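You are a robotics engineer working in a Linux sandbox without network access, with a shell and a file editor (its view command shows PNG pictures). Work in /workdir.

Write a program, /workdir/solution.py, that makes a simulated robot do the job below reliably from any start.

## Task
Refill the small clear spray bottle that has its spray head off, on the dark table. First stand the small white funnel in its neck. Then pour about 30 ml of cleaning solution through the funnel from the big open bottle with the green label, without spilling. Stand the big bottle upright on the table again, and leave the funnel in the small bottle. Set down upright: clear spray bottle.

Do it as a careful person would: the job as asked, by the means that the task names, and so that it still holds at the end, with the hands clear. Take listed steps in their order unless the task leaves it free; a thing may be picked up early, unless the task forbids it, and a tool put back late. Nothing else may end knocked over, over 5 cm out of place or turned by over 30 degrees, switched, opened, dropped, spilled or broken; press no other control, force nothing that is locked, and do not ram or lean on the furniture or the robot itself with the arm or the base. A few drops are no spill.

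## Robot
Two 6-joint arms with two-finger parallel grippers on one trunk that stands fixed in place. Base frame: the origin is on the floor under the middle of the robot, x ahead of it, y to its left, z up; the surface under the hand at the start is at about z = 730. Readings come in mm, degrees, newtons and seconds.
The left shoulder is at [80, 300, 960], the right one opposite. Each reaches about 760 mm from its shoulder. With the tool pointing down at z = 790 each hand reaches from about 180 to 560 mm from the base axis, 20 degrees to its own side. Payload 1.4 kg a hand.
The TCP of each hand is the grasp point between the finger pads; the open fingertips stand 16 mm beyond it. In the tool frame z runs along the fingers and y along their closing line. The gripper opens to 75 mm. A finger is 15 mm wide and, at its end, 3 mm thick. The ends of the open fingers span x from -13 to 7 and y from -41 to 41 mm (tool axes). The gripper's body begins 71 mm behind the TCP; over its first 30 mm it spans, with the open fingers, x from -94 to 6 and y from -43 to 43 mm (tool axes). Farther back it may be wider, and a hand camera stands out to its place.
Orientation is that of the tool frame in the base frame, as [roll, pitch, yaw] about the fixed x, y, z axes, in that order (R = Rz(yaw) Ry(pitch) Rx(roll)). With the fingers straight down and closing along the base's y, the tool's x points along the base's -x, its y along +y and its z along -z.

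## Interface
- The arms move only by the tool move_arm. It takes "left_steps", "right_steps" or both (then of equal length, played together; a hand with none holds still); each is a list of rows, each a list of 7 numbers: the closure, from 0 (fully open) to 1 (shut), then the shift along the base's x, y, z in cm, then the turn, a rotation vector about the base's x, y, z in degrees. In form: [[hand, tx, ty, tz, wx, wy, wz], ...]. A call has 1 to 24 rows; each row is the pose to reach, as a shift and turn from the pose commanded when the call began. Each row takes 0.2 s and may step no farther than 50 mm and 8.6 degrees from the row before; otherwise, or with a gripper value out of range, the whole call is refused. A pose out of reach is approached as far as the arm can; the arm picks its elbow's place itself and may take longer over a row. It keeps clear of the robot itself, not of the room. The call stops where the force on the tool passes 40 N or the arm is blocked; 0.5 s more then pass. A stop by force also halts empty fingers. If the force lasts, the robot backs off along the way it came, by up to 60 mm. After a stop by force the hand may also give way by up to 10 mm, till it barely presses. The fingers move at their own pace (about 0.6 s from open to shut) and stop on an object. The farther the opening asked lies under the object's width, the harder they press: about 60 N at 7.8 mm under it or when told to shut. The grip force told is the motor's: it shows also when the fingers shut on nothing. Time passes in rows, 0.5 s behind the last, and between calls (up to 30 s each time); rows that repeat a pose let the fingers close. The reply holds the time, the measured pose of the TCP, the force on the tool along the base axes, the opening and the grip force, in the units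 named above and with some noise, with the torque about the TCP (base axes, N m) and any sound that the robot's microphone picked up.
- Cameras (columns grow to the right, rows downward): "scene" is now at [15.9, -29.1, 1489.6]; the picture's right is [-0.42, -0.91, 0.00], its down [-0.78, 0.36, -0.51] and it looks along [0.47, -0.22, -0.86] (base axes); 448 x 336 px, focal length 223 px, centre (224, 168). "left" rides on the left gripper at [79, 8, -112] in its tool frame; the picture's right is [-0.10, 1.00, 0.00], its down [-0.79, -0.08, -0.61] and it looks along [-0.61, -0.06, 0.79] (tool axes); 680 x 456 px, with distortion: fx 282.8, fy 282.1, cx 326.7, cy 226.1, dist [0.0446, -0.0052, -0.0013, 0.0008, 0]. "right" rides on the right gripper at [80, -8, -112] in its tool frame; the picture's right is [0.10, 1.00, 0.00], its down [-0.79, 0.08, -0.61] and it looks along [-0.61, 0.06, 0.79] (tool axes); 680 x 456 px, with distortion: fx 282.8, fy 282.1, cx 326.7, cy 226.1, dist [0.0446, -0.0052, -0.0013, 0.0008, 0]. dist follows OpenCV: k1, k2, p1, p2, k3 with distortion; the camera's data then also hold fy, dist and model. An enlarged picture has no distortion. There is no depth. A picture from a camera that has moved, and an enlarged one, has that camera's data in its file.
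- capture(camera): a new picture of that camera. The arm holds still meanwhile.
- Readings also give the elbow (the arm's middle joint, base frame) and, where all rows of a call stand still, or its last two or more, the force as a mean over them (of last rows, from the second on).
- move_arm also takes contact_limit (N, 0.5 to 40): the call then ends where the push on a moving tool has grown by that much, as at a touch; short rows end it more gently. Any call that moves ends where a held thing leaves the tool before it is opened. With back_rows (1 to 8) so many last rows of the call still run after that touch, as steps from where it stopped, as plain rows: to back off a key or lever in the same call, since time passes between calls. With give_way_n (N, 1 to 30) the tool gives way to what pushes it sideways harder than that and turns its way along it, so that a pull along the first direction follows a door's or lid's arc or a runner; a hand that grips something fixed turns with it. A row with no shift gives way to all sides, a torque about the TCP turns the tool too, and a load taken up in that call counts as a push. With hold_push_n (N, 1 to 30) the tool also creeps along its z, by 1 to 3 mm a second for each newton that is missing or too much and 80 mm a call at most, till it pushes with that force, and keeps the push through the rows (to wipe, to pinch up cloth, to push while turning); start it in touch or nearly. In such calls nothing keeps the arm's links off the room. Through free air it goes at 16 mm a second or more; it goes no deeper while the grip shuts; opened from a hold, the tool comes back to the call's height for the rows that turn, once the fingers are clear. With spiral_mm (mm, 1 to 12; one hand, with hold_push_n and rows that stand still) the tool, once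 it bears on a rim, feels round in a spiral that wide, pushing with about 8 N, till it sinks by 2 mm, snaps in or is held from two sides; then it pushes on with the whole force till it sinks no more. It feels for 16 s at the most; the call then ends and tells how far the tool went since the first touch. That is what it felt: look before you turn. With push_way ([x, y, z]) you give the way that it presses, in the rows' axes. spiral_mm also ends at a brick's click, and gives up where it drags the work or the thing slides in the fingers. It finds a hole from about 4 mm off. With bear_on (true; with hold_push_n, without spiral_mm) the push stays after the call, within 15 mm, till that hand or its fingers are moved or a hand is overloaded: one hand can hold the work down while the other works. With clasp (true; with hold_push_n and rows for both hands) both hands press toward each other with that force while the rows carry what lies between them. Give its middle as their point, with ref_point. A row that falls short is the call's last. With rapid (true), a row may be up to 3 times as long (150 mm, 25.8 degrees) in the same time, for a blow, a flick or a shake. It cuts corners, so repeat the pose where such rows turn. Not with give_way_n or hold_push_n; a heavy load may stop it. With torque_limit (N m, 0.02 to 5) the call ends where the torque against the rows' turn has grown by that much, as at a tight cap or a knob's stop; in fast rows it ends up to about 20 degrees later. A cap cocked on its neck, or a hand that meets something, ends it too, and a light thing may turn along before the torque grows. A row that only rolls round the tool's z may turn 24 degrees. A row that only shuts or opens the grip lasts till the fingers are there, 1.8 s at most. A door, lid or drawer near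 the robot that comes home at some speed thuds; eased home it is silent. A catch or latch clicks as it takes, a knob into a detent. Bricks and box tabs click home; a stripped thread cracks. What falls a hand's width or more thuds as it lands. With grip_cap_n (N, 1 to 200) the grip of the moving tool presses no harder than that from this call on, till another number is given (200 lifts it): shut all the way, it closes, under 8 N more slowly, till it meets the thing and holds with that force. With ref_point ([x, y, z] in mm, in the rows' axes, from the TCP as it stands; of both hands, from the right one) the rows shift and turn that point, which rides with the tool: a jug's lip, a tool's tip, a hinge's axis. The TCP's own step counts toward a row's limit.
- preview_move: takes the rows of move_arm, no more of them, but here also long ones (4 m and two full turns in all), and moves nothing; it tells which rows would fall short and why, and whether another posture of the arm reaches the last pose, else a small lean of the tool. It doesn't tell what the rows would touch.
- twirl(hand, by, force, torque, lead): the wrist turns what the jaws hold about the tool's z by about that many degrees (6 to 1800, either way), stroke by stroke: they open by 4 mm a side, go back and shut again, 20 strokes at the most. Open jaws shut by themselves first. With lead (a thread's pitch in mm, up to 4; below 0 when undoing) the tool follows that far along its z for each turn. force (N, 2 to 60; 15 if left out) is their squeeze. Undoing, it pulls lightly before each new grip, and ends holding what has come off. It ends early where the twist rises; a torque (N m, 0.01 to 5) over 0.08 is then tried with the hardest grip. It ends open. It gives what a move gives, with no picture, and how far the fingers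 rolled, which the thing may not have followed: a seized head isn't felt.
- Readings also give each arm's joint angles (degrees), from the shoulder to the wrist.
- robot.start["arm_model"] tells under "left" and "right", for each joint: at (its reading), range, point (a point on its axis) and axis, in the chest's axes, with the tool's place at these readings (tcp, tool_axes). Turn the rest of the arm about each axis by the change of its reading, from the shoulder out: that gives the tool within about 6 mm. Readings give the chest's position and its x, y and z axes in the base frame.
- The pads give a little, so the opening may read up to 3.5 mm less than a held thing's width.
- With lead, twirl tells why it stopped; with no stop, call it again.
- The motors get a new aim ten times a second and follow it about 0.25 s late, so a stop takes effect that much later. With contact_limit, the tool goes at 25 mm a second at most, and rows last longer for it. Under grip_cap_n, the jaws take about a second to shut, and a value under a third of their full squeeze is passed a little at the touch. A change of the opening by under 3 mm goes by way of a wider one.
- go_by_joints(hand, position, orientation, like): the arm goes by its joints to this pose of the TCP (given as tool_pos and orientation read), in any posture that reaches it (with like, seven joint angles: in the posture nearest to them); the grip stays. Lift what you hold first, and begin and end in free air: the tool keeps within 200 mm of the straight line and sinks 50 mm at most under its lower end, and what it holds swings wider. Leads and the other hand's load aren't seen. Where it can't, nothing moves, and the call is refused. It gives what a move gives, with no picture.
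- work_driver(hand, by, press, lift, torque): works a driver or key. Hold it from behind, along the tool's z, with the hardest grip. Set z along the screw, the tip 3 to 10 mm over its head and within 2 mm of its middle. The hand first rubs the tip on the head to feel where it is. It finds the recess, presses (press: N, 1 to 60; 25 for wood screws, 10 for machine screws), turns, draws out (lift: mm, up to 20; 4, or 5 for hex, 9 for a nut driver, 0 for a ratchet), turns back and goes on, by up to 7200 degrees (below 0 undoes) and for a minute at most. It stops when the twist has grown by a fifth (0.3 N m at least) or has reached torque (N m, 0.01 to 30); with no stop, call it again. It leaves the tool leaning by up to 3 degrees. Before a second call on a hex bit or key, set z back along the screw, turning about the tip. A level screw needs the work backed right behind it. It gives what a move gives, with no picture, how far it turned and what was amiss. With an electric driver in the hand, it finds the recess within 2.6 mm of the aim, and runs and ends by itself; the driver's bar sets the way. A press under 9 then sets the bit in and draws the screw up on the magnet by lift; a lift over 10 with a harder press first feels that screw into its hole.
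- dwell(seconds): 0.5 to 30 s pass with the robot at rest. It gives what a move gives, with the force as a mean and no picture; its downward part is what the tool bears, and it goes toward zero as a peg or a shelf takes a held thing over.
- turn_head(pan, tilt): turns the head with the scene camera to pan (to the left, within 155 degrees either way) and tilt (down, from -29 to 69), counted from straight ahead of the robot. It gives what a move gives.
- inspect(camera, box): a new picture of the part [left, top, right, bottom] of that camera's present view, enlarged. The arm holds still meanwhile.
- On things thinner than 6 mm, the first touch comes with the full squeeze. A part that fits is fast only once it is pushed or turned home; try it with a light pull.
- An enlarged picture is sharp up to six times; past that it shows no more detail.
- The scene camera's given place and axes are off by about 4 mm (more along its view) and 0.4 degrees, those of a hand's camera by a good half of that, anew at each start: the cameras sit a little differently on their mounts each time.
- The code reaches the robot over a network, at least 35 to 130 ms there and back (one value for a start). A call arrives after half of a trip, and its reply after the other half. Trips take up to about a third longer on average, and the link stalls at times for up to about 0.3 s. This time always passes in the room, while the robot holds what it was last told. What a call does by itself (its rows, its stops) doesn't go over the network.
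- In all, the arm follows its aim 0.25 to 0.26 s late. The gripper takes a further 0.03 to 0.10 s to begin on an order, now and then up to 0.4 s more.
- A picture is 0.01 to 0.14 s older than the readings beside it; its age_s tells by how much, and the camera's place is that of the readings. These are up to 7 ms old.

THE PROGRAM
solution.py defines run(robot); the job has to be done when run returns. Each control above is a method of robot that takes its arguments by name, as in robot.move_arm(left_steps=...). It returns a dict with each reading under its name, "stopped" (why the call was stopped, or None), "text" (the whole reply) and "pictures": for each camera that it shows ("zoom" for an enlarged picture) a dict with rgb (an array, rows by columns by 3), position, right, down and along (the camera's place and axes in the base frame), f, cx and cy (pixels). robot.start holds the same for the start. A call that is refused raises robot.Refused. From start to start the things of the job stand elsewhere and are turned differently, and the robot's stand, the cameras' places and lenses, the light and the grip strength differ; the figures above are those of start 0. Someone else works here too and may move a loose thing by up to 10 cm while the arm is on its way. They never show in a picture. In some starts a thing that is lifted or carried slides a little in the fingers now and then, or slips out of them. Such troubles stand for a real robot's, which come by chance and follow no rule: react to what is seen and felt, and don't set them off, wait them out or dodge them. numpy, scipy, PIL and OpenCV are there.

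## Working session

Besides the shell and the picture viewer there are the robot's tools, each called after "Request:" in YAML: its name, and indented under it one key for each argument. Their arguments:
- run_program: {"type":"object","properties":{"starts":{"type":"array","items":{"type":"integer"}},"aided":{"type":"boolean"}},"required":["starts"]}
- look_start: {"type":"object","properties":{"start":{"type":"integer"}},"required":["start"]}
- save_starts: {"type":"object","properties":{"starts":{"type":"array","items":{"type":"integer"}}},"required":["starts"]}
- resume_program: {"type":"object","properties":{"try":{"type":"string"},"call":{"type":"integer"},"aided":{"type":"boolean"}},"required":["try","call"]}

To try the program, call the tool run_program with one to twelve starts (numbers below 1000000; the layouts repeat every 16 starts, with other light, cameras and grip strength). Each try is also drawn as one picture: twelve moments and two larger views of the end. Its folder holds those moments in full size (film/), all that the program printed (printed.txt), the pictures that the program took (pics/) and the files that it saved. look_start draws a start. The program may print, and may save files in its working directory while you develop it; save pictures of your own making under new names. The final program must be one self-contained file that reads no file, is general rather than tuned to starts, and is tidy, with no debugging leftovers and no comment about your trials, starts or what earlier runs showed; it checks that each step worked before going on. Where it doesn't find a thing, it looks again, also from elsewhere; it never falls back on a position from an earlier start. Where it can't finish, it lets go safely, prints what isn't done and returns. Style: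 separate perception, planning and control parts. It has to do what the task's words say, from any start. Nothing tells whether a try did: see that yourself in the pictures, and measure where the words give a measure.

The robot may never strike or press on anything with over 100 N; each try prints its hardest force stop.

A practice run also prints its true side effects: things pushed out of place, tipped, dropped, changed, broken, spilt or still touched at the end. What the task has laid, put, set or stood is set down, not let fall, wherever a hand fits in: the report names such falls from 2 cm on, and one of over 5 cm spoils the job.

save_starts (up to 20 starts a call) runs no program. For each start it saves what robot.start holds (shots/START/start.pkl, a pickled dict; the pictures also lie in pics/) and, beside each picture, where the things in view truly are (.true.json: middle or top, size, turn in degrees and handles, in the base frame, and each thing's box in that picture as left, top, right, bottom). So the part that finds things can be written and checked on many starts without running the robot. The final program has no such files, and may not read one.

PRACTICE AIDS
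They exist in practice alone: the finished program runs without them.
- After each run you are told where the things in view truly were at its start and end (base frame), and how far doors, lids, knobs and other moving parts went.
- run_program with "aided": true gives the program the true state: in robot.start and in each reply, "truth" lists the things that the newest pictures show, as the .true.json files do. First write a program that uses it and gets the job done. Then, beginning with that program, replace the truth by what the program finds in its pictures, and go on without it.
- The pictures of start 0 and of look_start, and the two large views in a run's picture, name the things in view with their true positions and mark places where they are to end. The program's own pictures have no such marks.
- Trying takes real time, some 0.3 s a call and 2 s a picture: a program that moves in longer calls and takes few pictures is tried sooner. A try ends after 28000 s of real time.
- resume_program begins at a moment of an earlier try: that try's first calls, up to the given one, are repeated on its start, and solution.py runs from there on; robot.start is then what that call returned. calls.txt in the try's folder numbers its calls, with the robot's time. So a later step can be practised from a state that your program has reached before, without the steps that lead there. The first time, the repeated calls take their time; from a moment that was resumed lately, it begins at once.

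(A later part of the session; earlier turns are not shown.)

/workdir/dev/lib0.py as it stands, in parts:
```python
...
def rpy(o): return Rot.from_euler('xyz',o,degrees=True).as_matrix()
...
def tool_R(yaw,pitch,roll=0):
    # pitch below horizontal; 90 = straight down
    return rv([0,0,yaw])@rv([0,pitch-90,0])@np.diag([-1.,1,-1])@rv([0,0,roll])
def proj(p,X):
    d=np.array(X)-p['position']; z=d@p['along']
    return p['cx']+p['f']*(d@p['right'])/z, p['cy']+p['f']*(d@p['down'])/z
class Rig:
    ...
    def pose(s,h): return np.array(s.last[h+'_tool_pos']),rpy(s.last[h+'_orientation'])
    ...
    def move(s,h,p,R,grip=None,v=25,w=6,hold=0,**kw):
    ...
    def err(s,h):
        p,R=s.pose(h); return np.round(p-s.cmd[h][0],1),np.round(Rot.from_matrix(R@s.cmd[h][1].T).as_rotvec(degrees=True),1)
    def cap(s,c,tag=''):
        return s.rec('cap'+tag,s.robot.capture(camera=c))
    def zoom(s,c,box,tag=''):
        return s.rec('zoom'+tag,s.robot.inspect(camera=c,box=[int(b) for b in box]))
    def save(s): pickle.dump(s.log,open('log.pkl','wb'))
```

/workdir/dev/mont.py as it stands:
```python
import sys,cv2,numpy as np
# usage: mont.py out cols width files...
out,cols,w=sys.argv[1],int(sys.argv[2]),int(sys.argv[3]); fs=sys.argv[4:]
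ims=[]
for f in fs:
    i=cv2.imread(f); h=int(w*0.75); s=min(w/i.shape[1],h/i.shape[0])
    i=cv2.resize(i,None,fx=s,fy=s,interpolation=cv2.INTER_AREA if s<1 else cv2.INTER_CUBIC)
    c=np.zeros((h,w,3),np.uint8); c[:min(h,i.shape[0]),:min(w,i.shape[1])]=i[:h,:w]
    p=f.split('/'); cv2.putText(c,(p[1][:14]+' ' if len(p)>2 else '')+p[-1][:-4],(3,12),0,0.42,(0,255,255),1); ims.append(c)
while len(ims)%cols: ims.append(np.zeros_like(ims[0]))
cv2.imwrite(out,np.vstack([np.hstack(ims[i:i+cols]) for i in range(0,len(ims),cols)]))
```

View /workdir/runs/003_start0/film.png

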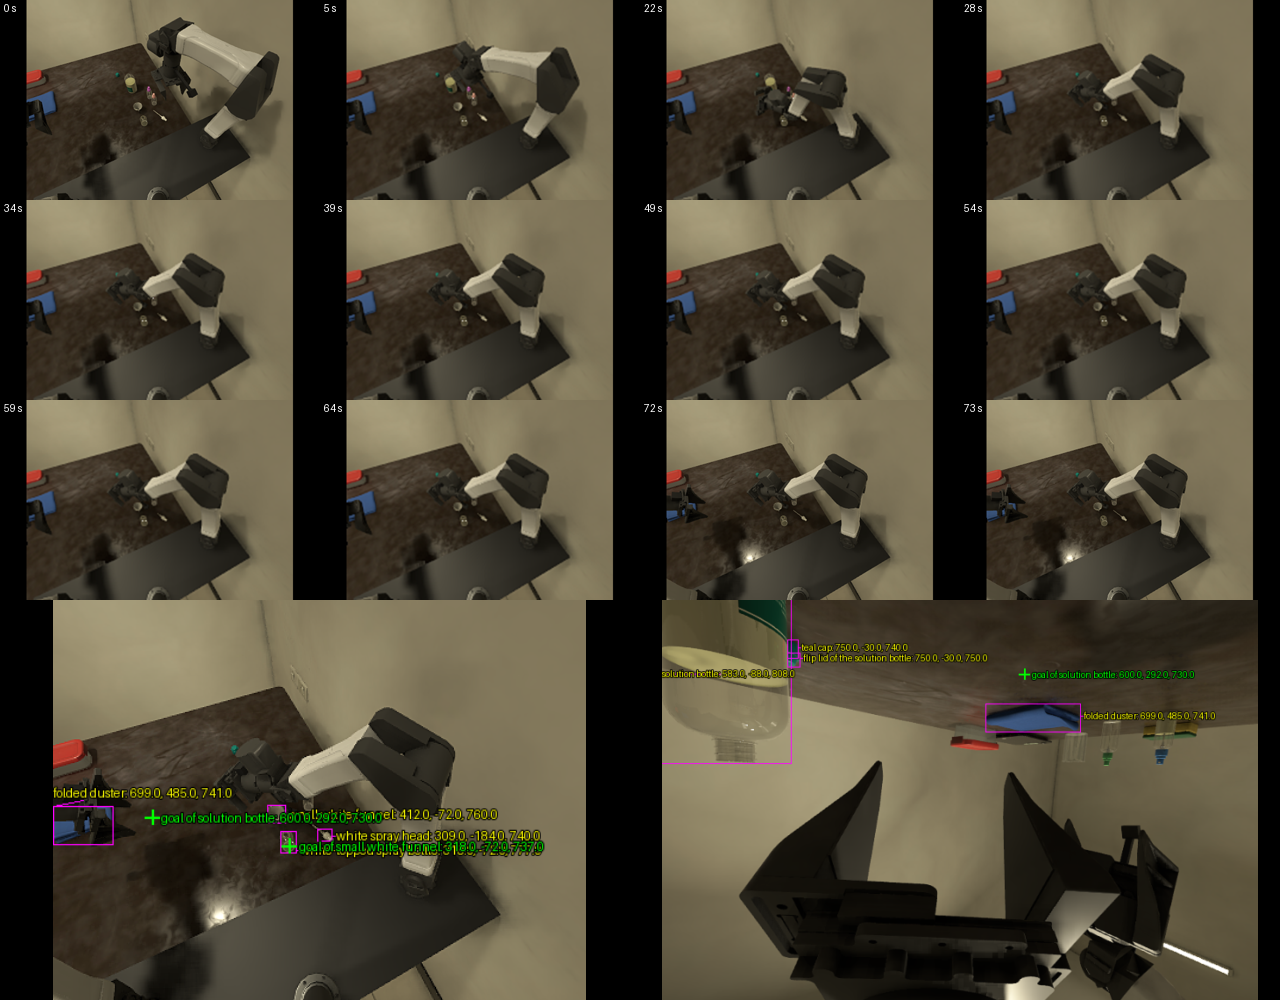

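```bash
cd /workdir; cat > dev/kin.py <<'E'
import numpy as np
from scipy.spatial.transform import Rotation as Rot
IDX=[0,1,3,4,5,6]
def rot(a,t):
    a=np.asarray(a,float); K=np.array([[0,-a[2],a[1]],[a[2],0,-a[0]],[-a[1],a[0],0]]); t=np.radians(t)
    return np.eye(3)+np.sin(t)*K+(1-np.cos(t))*K@K
class Arm:
    def __init__(s,start,h):
        m=start['arm_model'][h]; c=np.array(start['chest position'])
        s.at=np.array(m['at'])[IDX]; s.pt=np.array(m['point'])[IDX]+c; s.ax=np.array(m['axis'])[IDX]; s.ax/=np.linalg.norm(s.ax,axis=1)[:,None]
        s.rng=np.array(m['range'])[IDX]; s.tcp=np.array(m['tcp'])+c; s.R=np.array(m['tool_axes']).T
    def fk(s,q,full=False):
        R=np.eye(3); t=np.zeros(3); P=[];A=[]
        for i in range(6):
            P.append(R@s.pt[i]+t); A.append(R@s.ax[i])
            Ri=rot(s.ax[i],q[i]-s.at[i]); t=R@(s.pt[i]-Ri@s.pt[i])+t; R=R@Ri
        if full: return R@s.tcp+t,R@s.R,np.array(P),np.array(A)
        return R@s.tcp+t,R@s.R
    def ik(s,p,R,q):
        q=np.array(q,float)
        for _ in range(50):
            pp,RR,P,A=s.fk(q,True)
            e=np.r_[p-pp,Rot.from_matrix(R@RR.T).as_rotvec()*200]
            if np.linalg.norm(e)<1e-3: break
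            J=np.vstack([np.cross(A,pp-P).T,A.T*200])
            q+=np.clip(np.degrees(np.linalg.solve(J.T@J+np.eye(6)*4,J.T@e)),-15,15)
        return q
E
cat > dev/a1.py <<'E'
import pickle,sys; sys.path.insert(0,'dev')
from kin import *; from lib0 import *
np.set_printoptions(suppress=True,precision=2,linewidth=200)
st=pickle.load(open('shots/0/start.pkl','rb')); A=Arm(st,'right')
L=pickle.load(open('runs/003_start0/log.pkl','rb'))
M=[r for t,r in L if t in('move','dwell')]
for r in M[:14]:
    q=np.array(r['right_joint angles'])[IDX]; p,R=A.fk(q)
    print(q,p-r['right_tool_pos'],Rot.from_matrix(R@rpy(r['right_orientation']).T).as_rotvec(degrees=True))
p=np.array([450,0,900.]);R=tool_R(40,30)
for d,r in zip([[1,0,0]]*6+[[-1,0,0]]*8+[[0,1,0]]*6+[[0,-1,0]]*8+[[0,0,1]]*8+[[0,0,-1]]*10,M[13:]):
    p=p+np.array(d)*1.5; q=np.array(r['right_joint angles'])[IDX]; qm=A.ik(np.array(r['right_tool_pos']),rpy(r['right_orientation']),q); qc=A.ik(p,R,q)
    print(d,qc,qm-qc,r['right_wrist_force'])
E
python3 dev/a1.py; python3 dev/mont.py dev/m.png 3 600 runs/003_start0/pics/0{02,06,09,13,16,20,24}_right.png runs/003_start0/pics/08*.png
```

```text
[ 19.8  -2.7 104.9  49.7  99.2  17.4] [ 0.07 -0.14 -0.28] [ 0.01  0.04 -0.01]
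[ 24.3   4.3 108.4  36.7  92.7   4.2] [-0.1   0.09  0.37] [ 0.03 -0.11  0.01]
[ 24.3   4.3 108.4  36.7  92.5   4.2] [-0.23 -0.28  0.26] [ 0.07  0.03 -0.03]
[ 30.3   3.3 128.8   3.   90.6   0.7] [-0.08 -0.03 -0.2 ] [ 0.   -0.01  0.11]
[ 30.3   3.3 128.8   3.   90.6   0.7] [ 0.02  0.07 -0.2 ] [ 0.   -0.01  0.01]
[ 36.4  18.  122.9 -20.4  87.2  -1.5] [-0.34  0.05 -0.36] [-0.06  0.02  0.01]
[ 36.4  18.  122.9 -20.5  87.2  -1.5] [-0.12 -0.08  0.06] [ 0.   -0.06  0.01]
[ 30.9  19.8 124.7 -24.5  82.2  55. ] [-0.41 -0.22 -0.3 ] [0.01 0.01 0.06]
[ 30.9  19.8 124.7 -24.5  82.2  55. ] [-0.41 -0.22 -0.2 ] [ 0.01  0.01 -0.04]
[ 42.9  28.7 138.2 -67.2  93.5 -59.1] [-0.5  -0.26 -0.11] [ 0.03 -0.01  0.02]
[ 42.9  28.7 138.2 -67.2  93.5 -59.1] [-0.3  -0.36  0.09] [ 0.03 -0.01  0.02]
[ 37.   19.4 122.5 -21.1  87.7  -1.9] [ 0.02 -0.21 -0.01] [ 0.02 -0.02  0.02]
[ 37.   19.4 122.5 -21.1  87.7  -1.9] [-0.18 -0.21 -0.21] [ 0.02 -0.02 -0.08]
[ 36.9  19.4 122.4 -21.1  87.6  -1.9] [ 0.   -0.33 -0.23] [ 0.02 -0.03 -0.08]
[1, 0, 0] [ 36.63  18.94 121.69 -20.57  87.08  -1.68] [ 0.28  0.47  0.6  -0.39  0.46 -0.25] [-0.2, 0.1, -2.1]
[1, 0, 0] [ 36.49  19.15 121.38 -20.48  86.96  -1.75] [ 0.41  0.27  0.32 -0.31  0.66 -0.16] [-1.3, -0.8, -1.5]
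[1, 0, 0] [ 36.36  19.37 121.06 -20.38  86.84  -1.82] [ 0.31  0.05  0.69 -0.56  0.54 -0.11] [-2.0, -1.1, -2.1]
[1, 0, 0] [ 36.22  19.6  120.74 -20.28  86.73  -1.89] [ 0.35 -0.16  0.57 -0.33  0.66 -0.03] [-3.3, -0.2, 0.1]
[1, 0, 0] [ 36.09  19.82 120.42 -20.17  86.61  -1.96] [ 0.32 -0.38  0.53 -0.27  0.53 -0.03] [-4.7, -1.8, 0.3]
[1, 0, 0] [ 35.95  20.04 120.1  -20.07  86.49  -2.02] [ 0.32 -0.57  0.47 -0.42  0.59  0.09] [-3.1, -2.0, 0.1]
[-1, 0, 0] [ 36.09  19.82 120.42 -20.17  86.61  -1.96] [ 0.2  -0.38  0.14 -0.27  0.39 -0.02] [-1.7, -1.0, -0.7]
[-1, 0, 0] [ 36.22  19.6  120.74 -20.28  86.73  -1.89] [ 0.12 -0.17 -0.19 -0.15  0.33 -0.06] [-0.5, 0.0, 0.4]
[-1, 0, 0] [ 36.36  19.37 121.06 -20.38  86.84  -1.82] [ 0.12  0.06 -0.5  -0.08  0.34 -0.11] [1.7, 1.2, 0.4]
[-1, 0, 0] [ 36.49  19.15 121.38 -20.48  86.96  -1.75] [ 0.07  0.33 -0.43 -0.    0.21 -0.16] [2.3, 2.5, 0.2]
[-1, 0, 0] [ 36.63  18.94 121.69 -20.57  87.08  -1.68] [-0.08  0.52 -0.44  0.12  0.09 -0.25] [2.6, 1.4, -0.4]
[-1, 0, 0] [ 36.77  18.72 122.   -20.67  87.2   -1.61] [-0.21  0.7  -0.57  0.27 -0.11 -0.33] [3.1, 2.2, -0.3]
[-1, 0, 0] [ 36.91  18.5  122.32 -20.77  87.32  -1.54] [-0.11  0.59 -0.36  0.37  0.08 -0.29] [4.0, 1.3, -0.6]
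[-1, 0, 0] [ 37.05  18.28 122.63 -20.86  87.44  -1.47] [-0.21  0.69 -0.51  0.42 -0.09 -0.39] [4.0, 3.0, -1.3]
[0, 1, 0] [ 37.24  18.44 122.39 -20.8   87.6   -1.38] [-0.02  0.53 -0.17  0.34  0.07 -0.29] [4.6, 2.7, -1.0]
[0, 1, 0] [ 37.42  18.61 122.16 -20.74  87.76  -1.29] [ 0.02  0.41 -0.03  0.32  0.1  -0.27] [0.6, -0.3, -0.2]
[0, 1, 0] [ 37.61  18.78 121.92 -20.67  87.92  -1.19] [-0.14  0.23  0.19  0.27 -0.03 -0.35] [0.0, -1.4, -1.4]
[0, 1, 0] [ 37.79  18.94 121.68 -20.6   88.08  -1.1 ] [-0.04  0.07  0.39  0.24 -0.05 -0.3 ] [-1.2, -2.7, -0.7]
[0, 1, 0] [ 37.97  19.11 121.45 -20.54  88.24  -1.01] [-0.05 -0.1   0.43 -0.04  0.03 -0.29] [-2.1, -1.8, -1.5]
[0, 1, 0] [ 38.15  19.28 121.21 -20.47  88.4   -0.92] [-0.17 -0.25  0.41  0.05 -0.16 -0.39] [-1.7, -2.1, -1.5]
[0, -1, 0] [ 37.97  19.11 121.45 -20.54  88.24  -1.01] [-0.   -0.06  0.15  0.1  -0.02 -0.31] [-1.2, -1.6, 0.0]
[0, -1, 0] [ 37.79  18.94 121.68 -20.6   88.08  -1.1 ] [ 0.14  0.1  -0.09  0.19  0.19 -0.19] [-0.7, -0.4, 0.3]
[0, -1, 0] [ 37.61  18.78 121.92 -20.67  87.92  -1.19] [ 0.16  0.2  -0.24  0.13  0.3  -0.12] [0.9, 0.8, 0.5]
[0, -1, 0] [ 37.42  18.61 122.16 -20.74  87.76  -1.29] [ 0.27  0.31 -0.35  0.14  0.48 -0.02] [1.8, 1.2, -0.3]
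[0, -1, 0] [ 37.24  18.44 122.39 -20.8   87.6   -1.38] [ 0.33  0.5  -0.55  0.34  0.52  0.05] [5.3, 4.5, -0.9]
[0, -1, 0] [ 37.05  18.28 122.63 -20.86  87.44  -1.47] [ 0.32  0.64 -0.38  0.32  0.59  0.14] [2.3, 2.4, -0.1]
[0, -1, 0] [ 36.86  18.11 122.86 -20.92  87.28  -1.57] [ 0.42  0.76 -0.37  0.3   0.67  0.23] [5.0, 4.6, -1.8]
[0, -1, 0] [ 36.68  17.95 123.09 -20.99  87.12  -1.66] [ 0.3   0.8  -0.43  0.32  0.55  0.22] [2.7, 3.1, -0.7]
[0, 0, 1] [ 36.68  17.74 122.95 -20.64  87.12  -1.66] [ 0.29  0.66 -0.29  0.02  0.54  0.23] [2.2, 2.7, -1.3]
[0, 0, 1] [ 36.68  17.53 122.81 -20.3   87.12  -1.66] [ 0.27  0.74 -0.18 -0.17  0.52  0.22] [1.6, 2.0, -1.1]
[0, 0, 1] [ 36.68  17.33 122.67 -19.95  87.12  -1.66] [ 0.28  0.8  -0.06 -0.46  0.52  0.23] [1.3, 1.9, -2.8]
[0, 0, 1] [ 36.68  17.13 122.53 -19.61  87.12  -1.66] [ 0.29  0.72  0.11 -0.55  0.53  0.23] [0.8, 1.8, -2.4]
[0, 0, 1] [ 36.68  16.93 122.39 -19.27  87.12  -1.66] [ 0.24  0.59  0.26 -0.57  0.49  0.21] [0.8, 2.0, -2.8]
[0, 0, 1] [ 36.68  16.73 122.25 -18.92  87.12  -1.66] [ 0.26  0.79  0.37 -0.67  0.51  0.21] [1.9, 1.2, -2.2]
[0, 0, 1] [ 36.68  16.53 122.1  -18.58  87.12  -1.66] [ 0.28  0.76  0.45 -0.52  0.53  0.21] [-3.4, -0.9, -1.7]
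[0, 0, 1] [ 36.68  16.34 121.95 -18.24  87.12  -1.66] [ 0.25  0.73  0.57 -0.51  0.51  0.19] [0.5, 0.1, -3.3]
[0, 0, -1] [ 36.68  16.53 122.1  -18.58  87.12  -1.66] [ 0.25  0.55  0.43 -0.19  0.51  0.19] [-0.9, 0.1, -0.9]
[0, 0, -1] [ 36.68  16.73 122.25 -18.92  87.12  -1.66] [0.26 0.37 0.25 0.16 0.52 0.19] [-0.4, -0.2, -1.5]
[0, 0, -1] [ 36.68  16.93 122.39 -19.27  87.12  -1.66] [0.26 0.18 0.1  0.51 0.52 0.19] [-0.5, -0.1, 0.2]
[0, 0, -1] [ 36.68  17.13 122.53 -19.61  87.12  -1.66] [ 0.25 -0.04  0.08  0.45  0.5   0.2 ] [-0.7, -0.1, 0.9]
[0, 0, -1] [ 36.68  17.33 122.67 -19.95  87.12  -1.66] [ 0.27 -0.22 -0.05  0.45  0.51  0.22] [0.8, 0.8, 1.8]
[0, 0, -1] [ 36.68  17.53 122.81 -20.3   87.12  -1.66] [ 0.27 -0.41 -0.17  0.37  0.6   0.25] [-0.9, 1.6, 1.3]
[0, 0, -1] [ 36.68  17.74 122.95 -20.64  87.12  -1.66] [ 0.22 -0.6  -0.33  0.62  0.46  0.23] [0.2, 0.1, 3.1]
[0, 0, -1] [ 36.68  17.95 123.09 -20.99  87.12  -1.66] [ 0.19 -0.66 -0.36  0.52  0.44  0.17] [-0.8, 1.0, 2.2]
[0, 0, -1] [ 36.68  18.16 123.22 -21.33  87.12  -1.66] [ 0.21 -0.59 -0.35  0.43  0.46  0.18] [1.2, 0.8, 1.8]
[0, 0, -1] [ 36.68  18.37 123.35 -21.67  87.12  -1.66] [ 0.27 -0.5  -0.53  0.61  0.51  0.2 ] [0.5, 0.4, 2.1]
```

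View /workdir/dev/m.png

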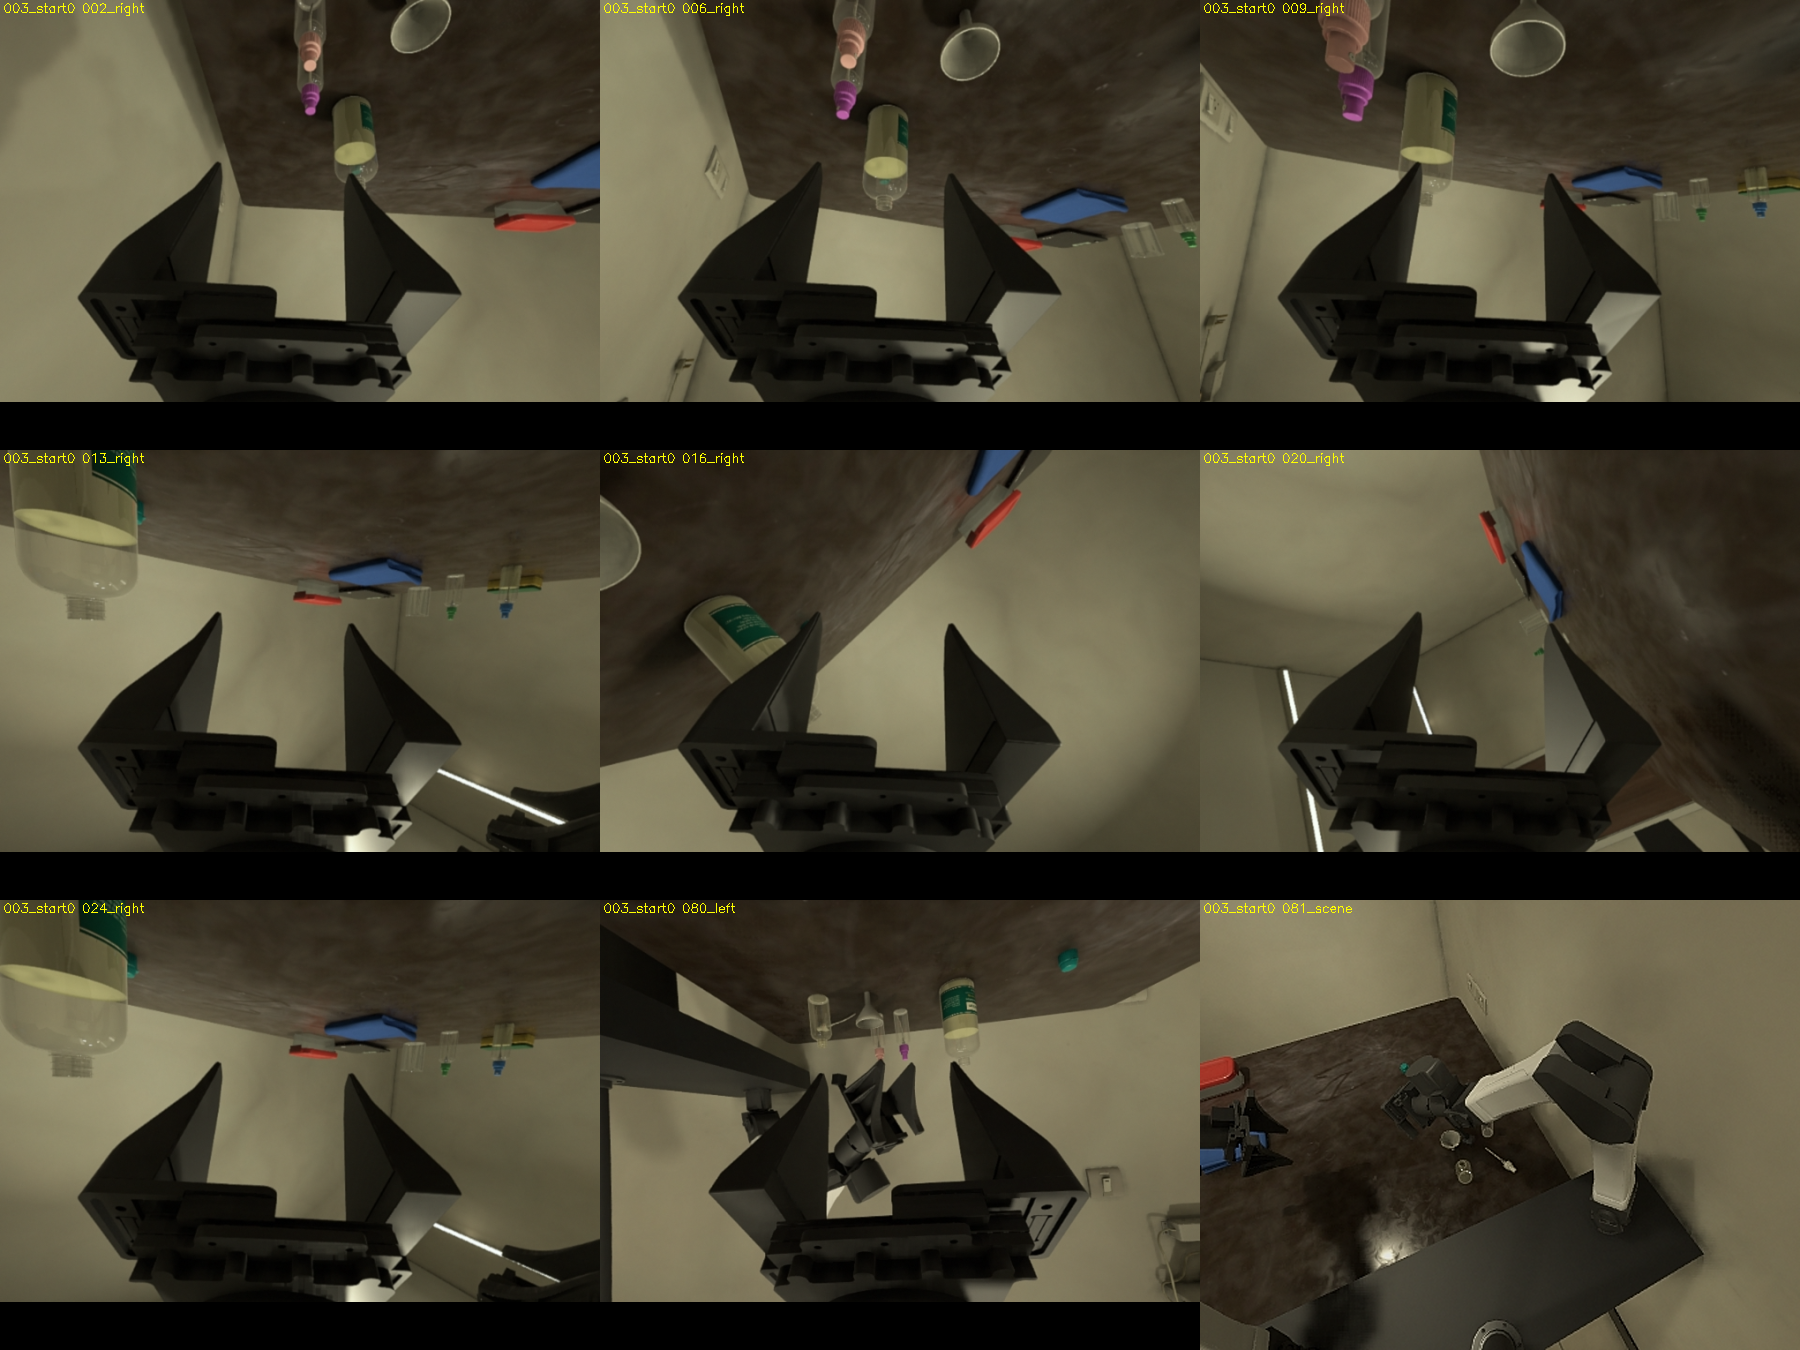

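```bash
cd /workdir
cat > dev/e2.py <<'E'
def zat(g,cam,X,half,tag):
    p=g.cap(cam)['pictures'][cam]; u,v=proj(p,X); d=(np.array(X)-p['position'])@p['along']; h=max(half*p['f']/d,p['rgb'].shape[0]/12)
    H,W=p['rgb'].shape[:2]
    try: g.zoom(cam,[max(0,u-h),max(0,v-h),min(W,u+h),min(H,v+h)],tag)
    except Exception as e: print(tag,e)
def cam_pose(C,yaw,pitch):
    R=tool_R(yaw,pitch); return np.array(C)-R@np.array([79,0,-112.]),R
def run(robot):
    g=Rig(robot); T={t['name']:t['centre'] for t in robot.start['truth'] if 'centre' in t}
    F,S,B=T['small white funnel'],T['white-topped spray bottle'],T['solution bottle']
    for C,y,pi in [([400,230,900],-70,50),([400,190,830],-70,42),([330,130,850],-70,55)]:
        p,R=cam_pose(C,y,pi); print(p)
        r=g.move('left',p,R); print(g.err('left'),r['left_joint angles'])
        zat(g,'left',F,60,'F'); zat(g,'left',S,75,'S'); zat(g,'left',B,110,'B')
    g.move('left',[420,300,1000],tool_R(-80,45))
    # the right gripper seen from the left camera
    for p,y,pi,ro in [([450,-50,1000],0,0,0),([450,-50,1000],0,0,90),([400,0,1000],70,0,0),([400,-50,950],0,80,0),([400,-50,950],0,80,90)]:
        r=g.move('right',p,tool_R(y,pi,ro)); print(g.err('right'),r['right_joint angles'])
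        P,R=g.pose('right'); zat(g,'left',P+R@[0,0,-90],150,'G'); zat(g,'scene',P+R@[0,0,-90],150,'G')
    g.save()
E
cat dev/lib0.py dev/e2.py > solution.py
```

```text
(no output)
```

Request:
run_program:
  starts: [0]
  aided: true

```text
start 0: the program ran to its end; ended at 30 s after 47 calls; force stops 0; side effects: none; picture: runs/004_start0/film.png
truly, at the start (base frame, mm): small white funnel middle [412.0, -72.0, 760.0], turned 173.0 degrees; white-topped spray bottle middle [318.0, -72.0, 777.0], turned -176.0 degrees; solution bottle middle [583.0, -88.0, 808.0], turned 130.0 degrees; dark table top [600.0, 292.0, 730.0], turned 180.0 degrees; pink spray button middle [419.0, -181.0, 837.0], slid to -0.0 (shut 0.0, open 5.0); pink spray head middle [419.0, -181.0, 805.0], turned -140.0 degrees; purple spray button middle [476.0, -173.0, 837.0], slid to -0.0 (shut 0.0, open 5.0); white spray button middle [280.0, -197.0, 740.0], slid to -0.0 (shut 0.0, open 5.0); white spray head middle [309.0, -184.0, 740.0], turned 115.0 degrees; purple spray head middle [476.0, -173.0, 805.0], turned -30.0 degrees; pink-topped spray bottle middle [419.0, -181.0, 776.0], turned -140.0 degrees; dip tube of the white head middle [356.0, -164.0, 736.0], turned to 0.1 degrees (shut -32.0, open 32.0); dip tube of the pink head middle [422.0, -179.0, 756.0], turned to -0.1 degrees (shut -32.0, open 32.0); purple-topped spray bottle middle [476.0, -173.0, 776.0], turned -30.0 degrees; dip tube of the purple head middle [472.0, -175.0, 756.0], turned to -0.1 degrees (shut -32.0, open 32.0); blue spray button middle [470.0, 650.0, 837.0], slid to -0.0 (shut 0.0, open 5.0)
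truly, at the end (base frame, mm): small white funnel middle [412.0, -72.0, 760.0], turned 173.0 degrees; white-topped spray bottle middle [318.0, -72.0, 777.0], turned -176.0 degrees; solution bottle middle [583.0, -88.0, 808.0], turned 130.0 degrees; dark table top [600.0, 292.0, 730.0], turned 180.0 degrees; purple spray button middle [476.0, -173.0, 837.0], slid to -0.0 (shut 0.0, open 5.0); pink spray button middle [419.0, -181.0, 837.0], slid to -0.0 (shut 0.0, open 5.0); purple spray head middle [476.0, -173.0, 805.0], turned -30.0 degrees; pink spray head middle [419.0, -181.0, 805.0], turned -140.0 degrees; purple-topped spray bottle middle [476.0, -173.0, 776.0], turned -30.0 degrees; pink-topped spray bottle middle [419.0, -181.0, 776.0], turned -140.0 degrees; dip tube of the purple head middle [472.0, -175.0, 756.0], turned to -0.1 degrees (shut -32.0, open 32.0); dip tube of the white head middle [356.0, -164.0, 736.0], turned to 0.1 degrees (shut -32.0, open 32.0); white spray head middle [309.0, -184.0, 740.0], turned 115.0 degrees; white spray button middle [280.0, -197.0, 740.0], slid to -0.0 (shut 0.0, open 5.0); flip lid of the solution bottle middle [750.0, -30.0, 750.0], turned to -0.0 degrees (shut 0.0, open 150.0); teal cap middle [750.0, -30.0, 740.0], turned 180.0 degrees
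truly, parts that move: pink spray button slides from 0 (shut) to 5 (open) mm: -0 at the start, -0 to -0 on the way, -0 at the end; purple spray button slides from 0 (shut) to 5 (open) mm: -0 at the start, -0 to -0 on the way, -0 at the end; white spray button slides from 0 (shut) to 5 (open) mm: -0 at the start, -0 to -0 on the way, -0 at the end; dip tube of the white head turns from -32 (shut) to 32 (open) degrees: 0.1 at the start, 0.1 to 0.1 on the way, 0.1 at the end; dip tube of the pink head turns from -32 (shut) to 32 (open) degrees: -0.1 at the start, -0.1 to -0.1 on the way, -0.1 at the end; dip tube of the purple head turns from -32 (shut) to 32 (open) degrees: -0.1 at the start, -0.1 to -0.1 on the way, -0.1 at the end; blue spray button slides from 0 (shut) to 5 (open) mm: -0 at the start, -0 to -0 on the way, -0 at the end; flip lid of the solution bottle turns from 0 (shut) to 150 (open) degrees: -0 at the start, -0 to -0 on the way, -0 at the end
[445.32099455 105.48159084 864.98324354]
(array([-4.3,  4. , -1. ]), array([0.7, 0.6, 0.8])) [19.2, 22.4, 0.0, 109.2, 21.1, 60.9, -42.7]
[446.54673149  62.11390627 813.7658133 ]
(array([4.3, 2.2, 3.9]), array([ 0.2, -0.9,  0.2])) [22.5, 30.2, 0.0, 115.4, -3.1, 57.3, -36.3]
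[374.1047193    8.82327962 803.56750951]
(array([-1.1,  1.8, -5.4]), array([ 0.3,  0.4, -0.4])) [38.6, 29.3, 0.0, 115.7, 4.7, 72.3, -26.9]
(array([1.1, 0.7, 3.8]), array([ 0.5, -0.5,  0.1])) [48.0, 12.7, 0.0, 134.1, -57.5, 137.9, 0.0]
(array([0.3, 1.3, 3.2]), array([-0.1, -0.4, -0.1])) [42.9, 16.4, 0.0, 144.5, -71.3, 133.0, 89.6]
(array([ 41.9, -39.1,   3.2]), array([ 63.2,  44.9, -44.6])) [39.5, 20.5, 0.0, 147.8, -87.3, 118.0, 70.8]
(array([ 41. , -26.9,  20. ]), array([ -1.3, -53.8, -64.1])) [46.5, 28.7, 0.0, 81.9, 67.3, 149.3, 117.0]
(array([ 42.3, -28.3,  19.8]), array([-47.5, -27.5,  12.1])) [46.2, 28.9, 0.0, 81.5, 67.7, 149.2, 117.2]
```

```bash
cd /workdir; ls runs/004_start0/pics/*zoom.png; python3 dev/mont.py dev/m.png 3 640 $(ls runs/004_start0/pics/*zoom.png | head -9);  python3 dev/mont.py dev/m2.png 4 480 $(ls runs/004_start0/pics/*zoom.png | tail -n +10 | head -8); python3 - <<'E'
import pickle
L=pickle.load(open('/workdir/runs/004_start0/log.pkl','rb'))
for t,r in L:
    if t=='move' and ('short' in r['text'] or 'limit' in r['text']): print([l for l in r['text'].split('\n') if not l.startswith(('left_','right_','chest','head'))], r['stopped'])
E
```

```text
runs/004_start0/pics/003_zoom.png
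runs/004_start0/pics/005_zoom.png
runs/004_start0/pics/007_zoom.png
runs/004_start0/pics/011_zoom.png
runs/004_start0/pics/013_zoom.png
runs/004_start0/pics/015_zoom.png
runs/004_start0/pics/018_zoom.png
runs/004_start0/pics/020_zoom.png
runs/004_start0/pics/022_zoom.png
runs/004_start0/pics/027_zoom.png
runs/004_start0/pics/029_zoom.png
runs/004_start0/pics/032_zoom.png
runs/004_start0/pics/034_zoom.png
runs/004_start0/pics/037_zoom.png
runs/004_start0/pics/039_zoom.png
runs/004_start0/pics/042_zoom.png
runs/004_start0/pics/044_zoom.png
runs/004_start0/pics/047_zoom.png
runs/004_start0/pics/049_zoom.png
['t: 23.4', 'right hand out of reach, approached as far as the arm can: row 4 (row 4: joint 4 at its end (1 is at the shoulder); short by 3.0 mm and 3.0 degrees)', "right joints allow a turn about the tool's z of: [0.0, -180.0]"] None
['t: 27.6', 'right hand out of reach, approached as far as the arm can: row 14 (row 14: joint 6 at its end (1 is at the shoulder); short by 4.0 mm and 8.0 degrees)', "right joints allow a turn about the tool's z of: [0.0, -240.0]"] None
['t: 29.2', 'right hand out of reach, approached as far as the arm can: row 1 (row 1: joint 6 at its end (1 is at the shoulder); short by 1.0 mm and 6.0 degrees)', "right joints allow a turn about the tool's z of: [0.0, -240.0]"] None
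```

View /workdir/dev/m.png

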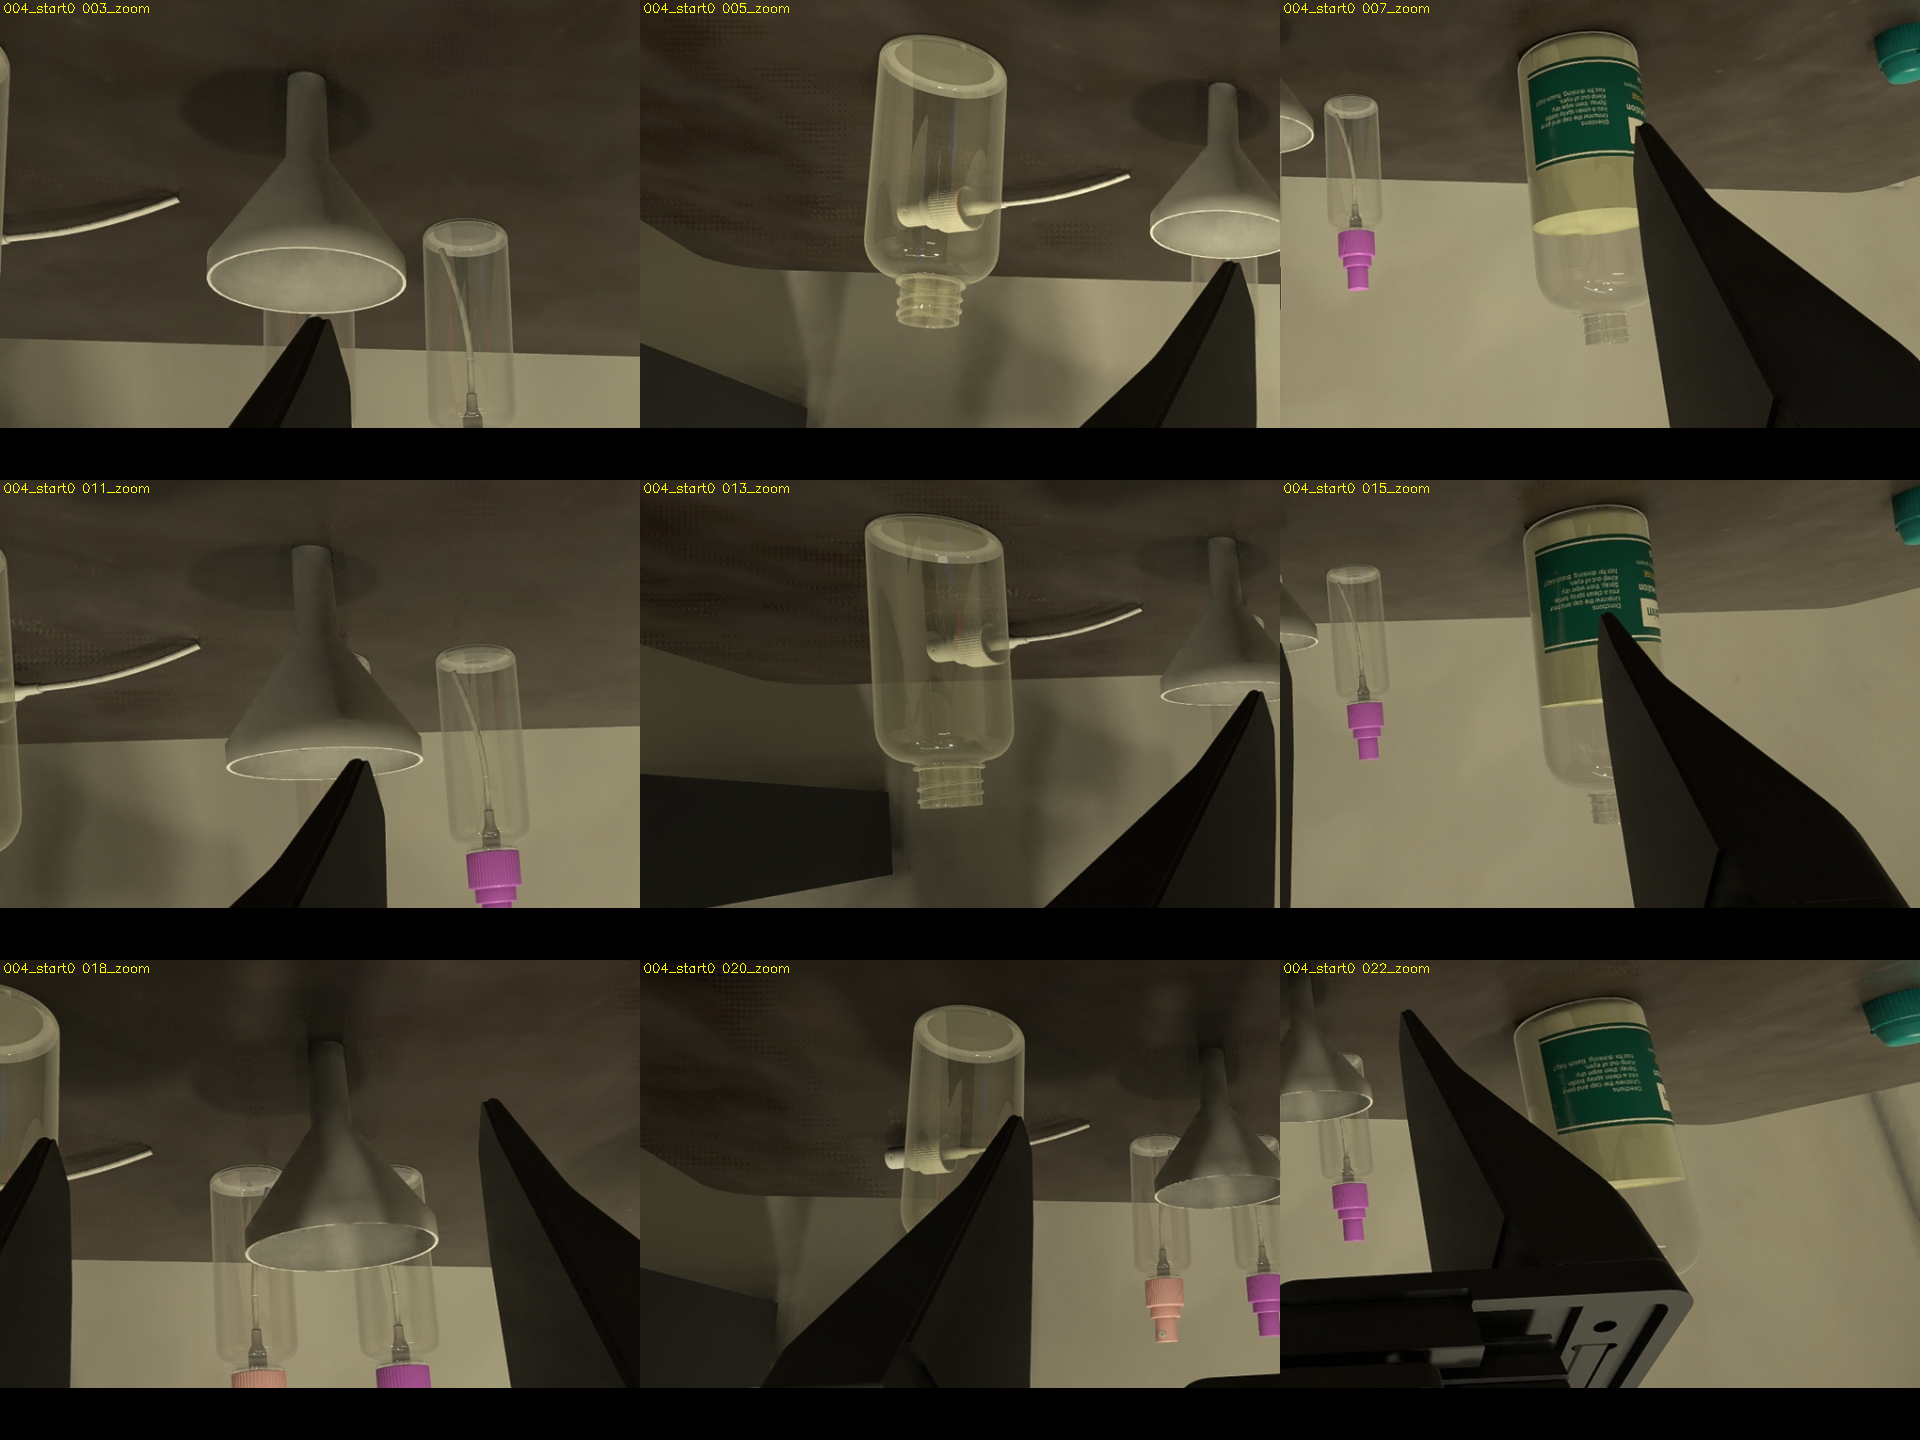

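View /workdir/dev/m2.png

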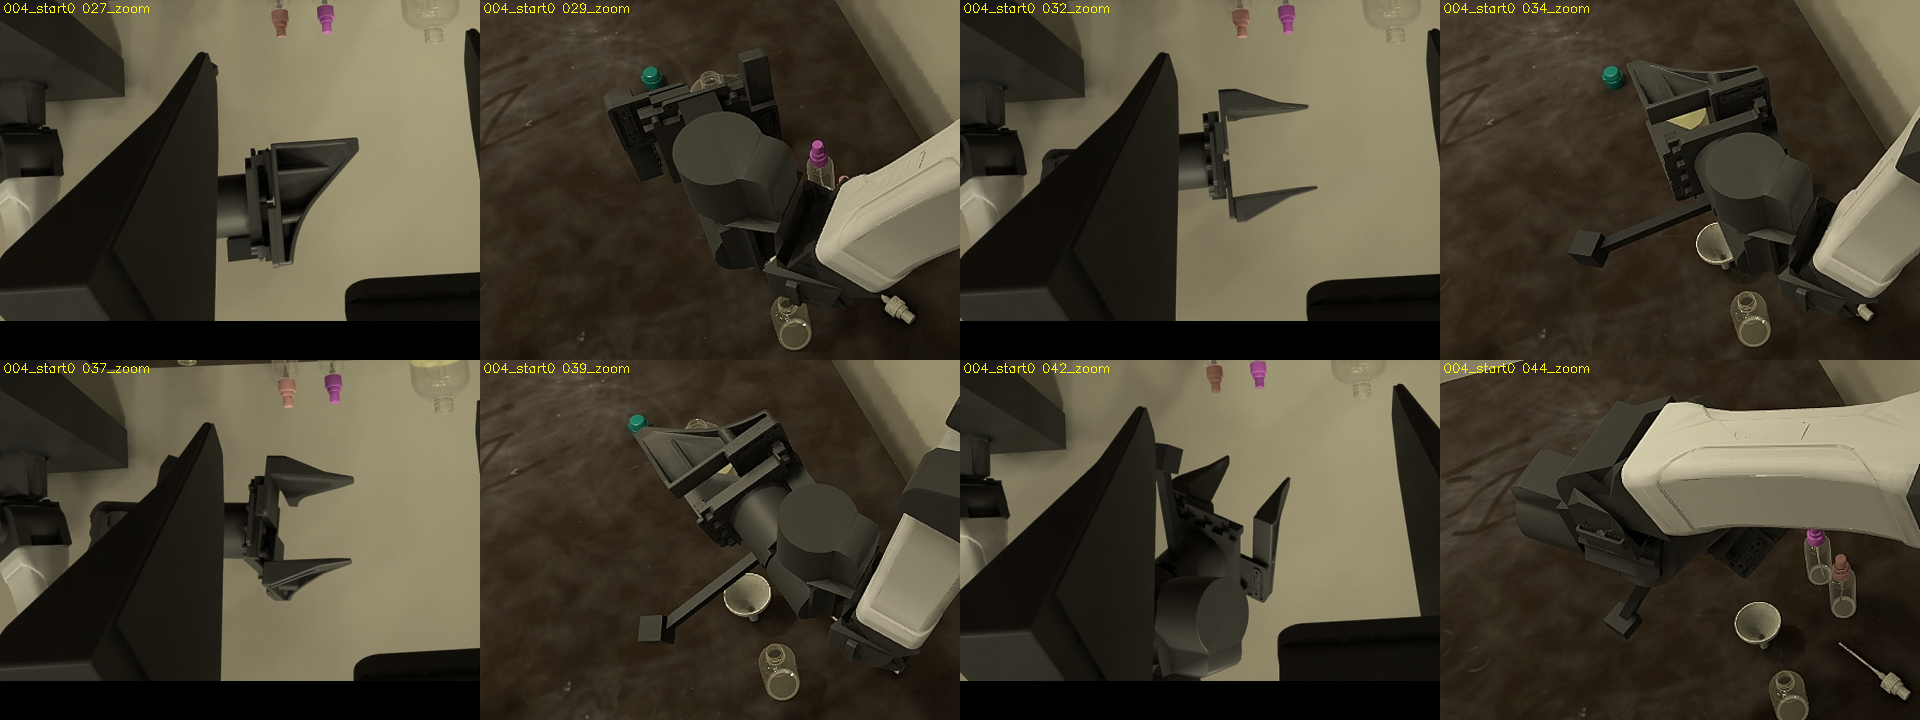

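```bash
cd /workdir; cat > dev/rect.py <<'E'
import json,cv2,numpy as np,sys
def load(f):
    p=json.load(open(f[:-4]+'.json')); p={k:(np.array(v) if isinstance(v,list) else v) for k,v in p.items()}; p['rgb']=cv2.imread(f)[:,:,::-1]; return p
def rect(f,base_px,top_px,H,dist,half,s):
    # plane through the axis, facing the camera; axis from two pixels, length H, nominal distance
    p=load(f); K=np.array([[p['f'],0,p['cx']],[0,p['f'],p['cy']],[0,0,1]])
    a=np.linalg.solve(K,[*base_px,1]); b=np.linalg.solve(K,[*top_px,1]); a/=np.linalg.norm(a); b/=np.linalg.norm(b)
    up=np.array([p['right'][2],p['down'][2],p['along'][2]])
    (da,db),*_=np.linalg.lstsq(np.c_[-a,b],up*H,rcond=None)
    A=a*da;B=b*db; ax=(B-A)/np.linalg.norm(B-A); u=np.cross(ax,A);u/=np.linalg.norm(u)
    print(da,db,np.linalg.norm(B-A),np.degrees(np.arccos(ax@up)))
    xs=np.arange(-half,half,1/s); zs=np.arange(H+8,-10,-1/s); X=A+xs[None,:,None]*u+zs[:,None,None]*ax
    uv=X@K.T; im=cv2.remap(p['rgb'],(uv[...,0]/uv[...,2]).astype('f4'),(uv[...,1]/uv[...,2]).astype('f4'),cv2.INTER_CUBIC)
    im=np.clip((im.astype(float)-20)*1.8,0,255).astype('u1')[:,:,::-1].copy()
    for z in range(0,int(H)+8,10):
        y=int((H+8-z)*s); cv2.line(im,(0,y),(14,y),(0,255,255)); cv2.line(im,(int(half*s)-5,y),(int(half*s)+5,y),(0,255,255)); cv2.putText(im,str(z),(16,y+4),0,.4,(0,255,255))
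    for x in range(-30,31,5):
        for z in range(0,int(H)+8,10): cv2.circle(im,(int((x+half)*s),int((H+8-z)*s)),1,(0,0,255),-1)
    return im
k=680/640
d='runs/004_start0/pics/'
ims=[rect(d+'011_zoom.png',(311*k,69*k),(324*k,283*k),60,0,32,11),rect(d+'013_zoom.png',(294*k,62*k),(312*k,325*k),94,0,28,8),rect(d+'007_zoom.png',(298*k,62*k),(327*k,343*k),156,0,42,5)]
h=max(i.shape[0] for i in ims); cv2.imwrite('dev/m.png',np.hstack([np.pad(i,((0,h-i.shape[0]),(0,0),(0,0))) for i in ims]))
E
python3 dev/rect.py
```

```text
285.2166073264602 267.4992753749385 60.00385092482575 nan
308.7585466027564 288.5672588819075 93.969163279405 1.4676404385635224
425.4367486295814 384.85349156112375 156.00149360790286 nan/workdir/dev/rect.py:11: RuntimeWarning: invalid value encountered in arccos
  print(da,db,np.linalg.norm(B-A),np.degrees(np.arccos(ax@up)))
```

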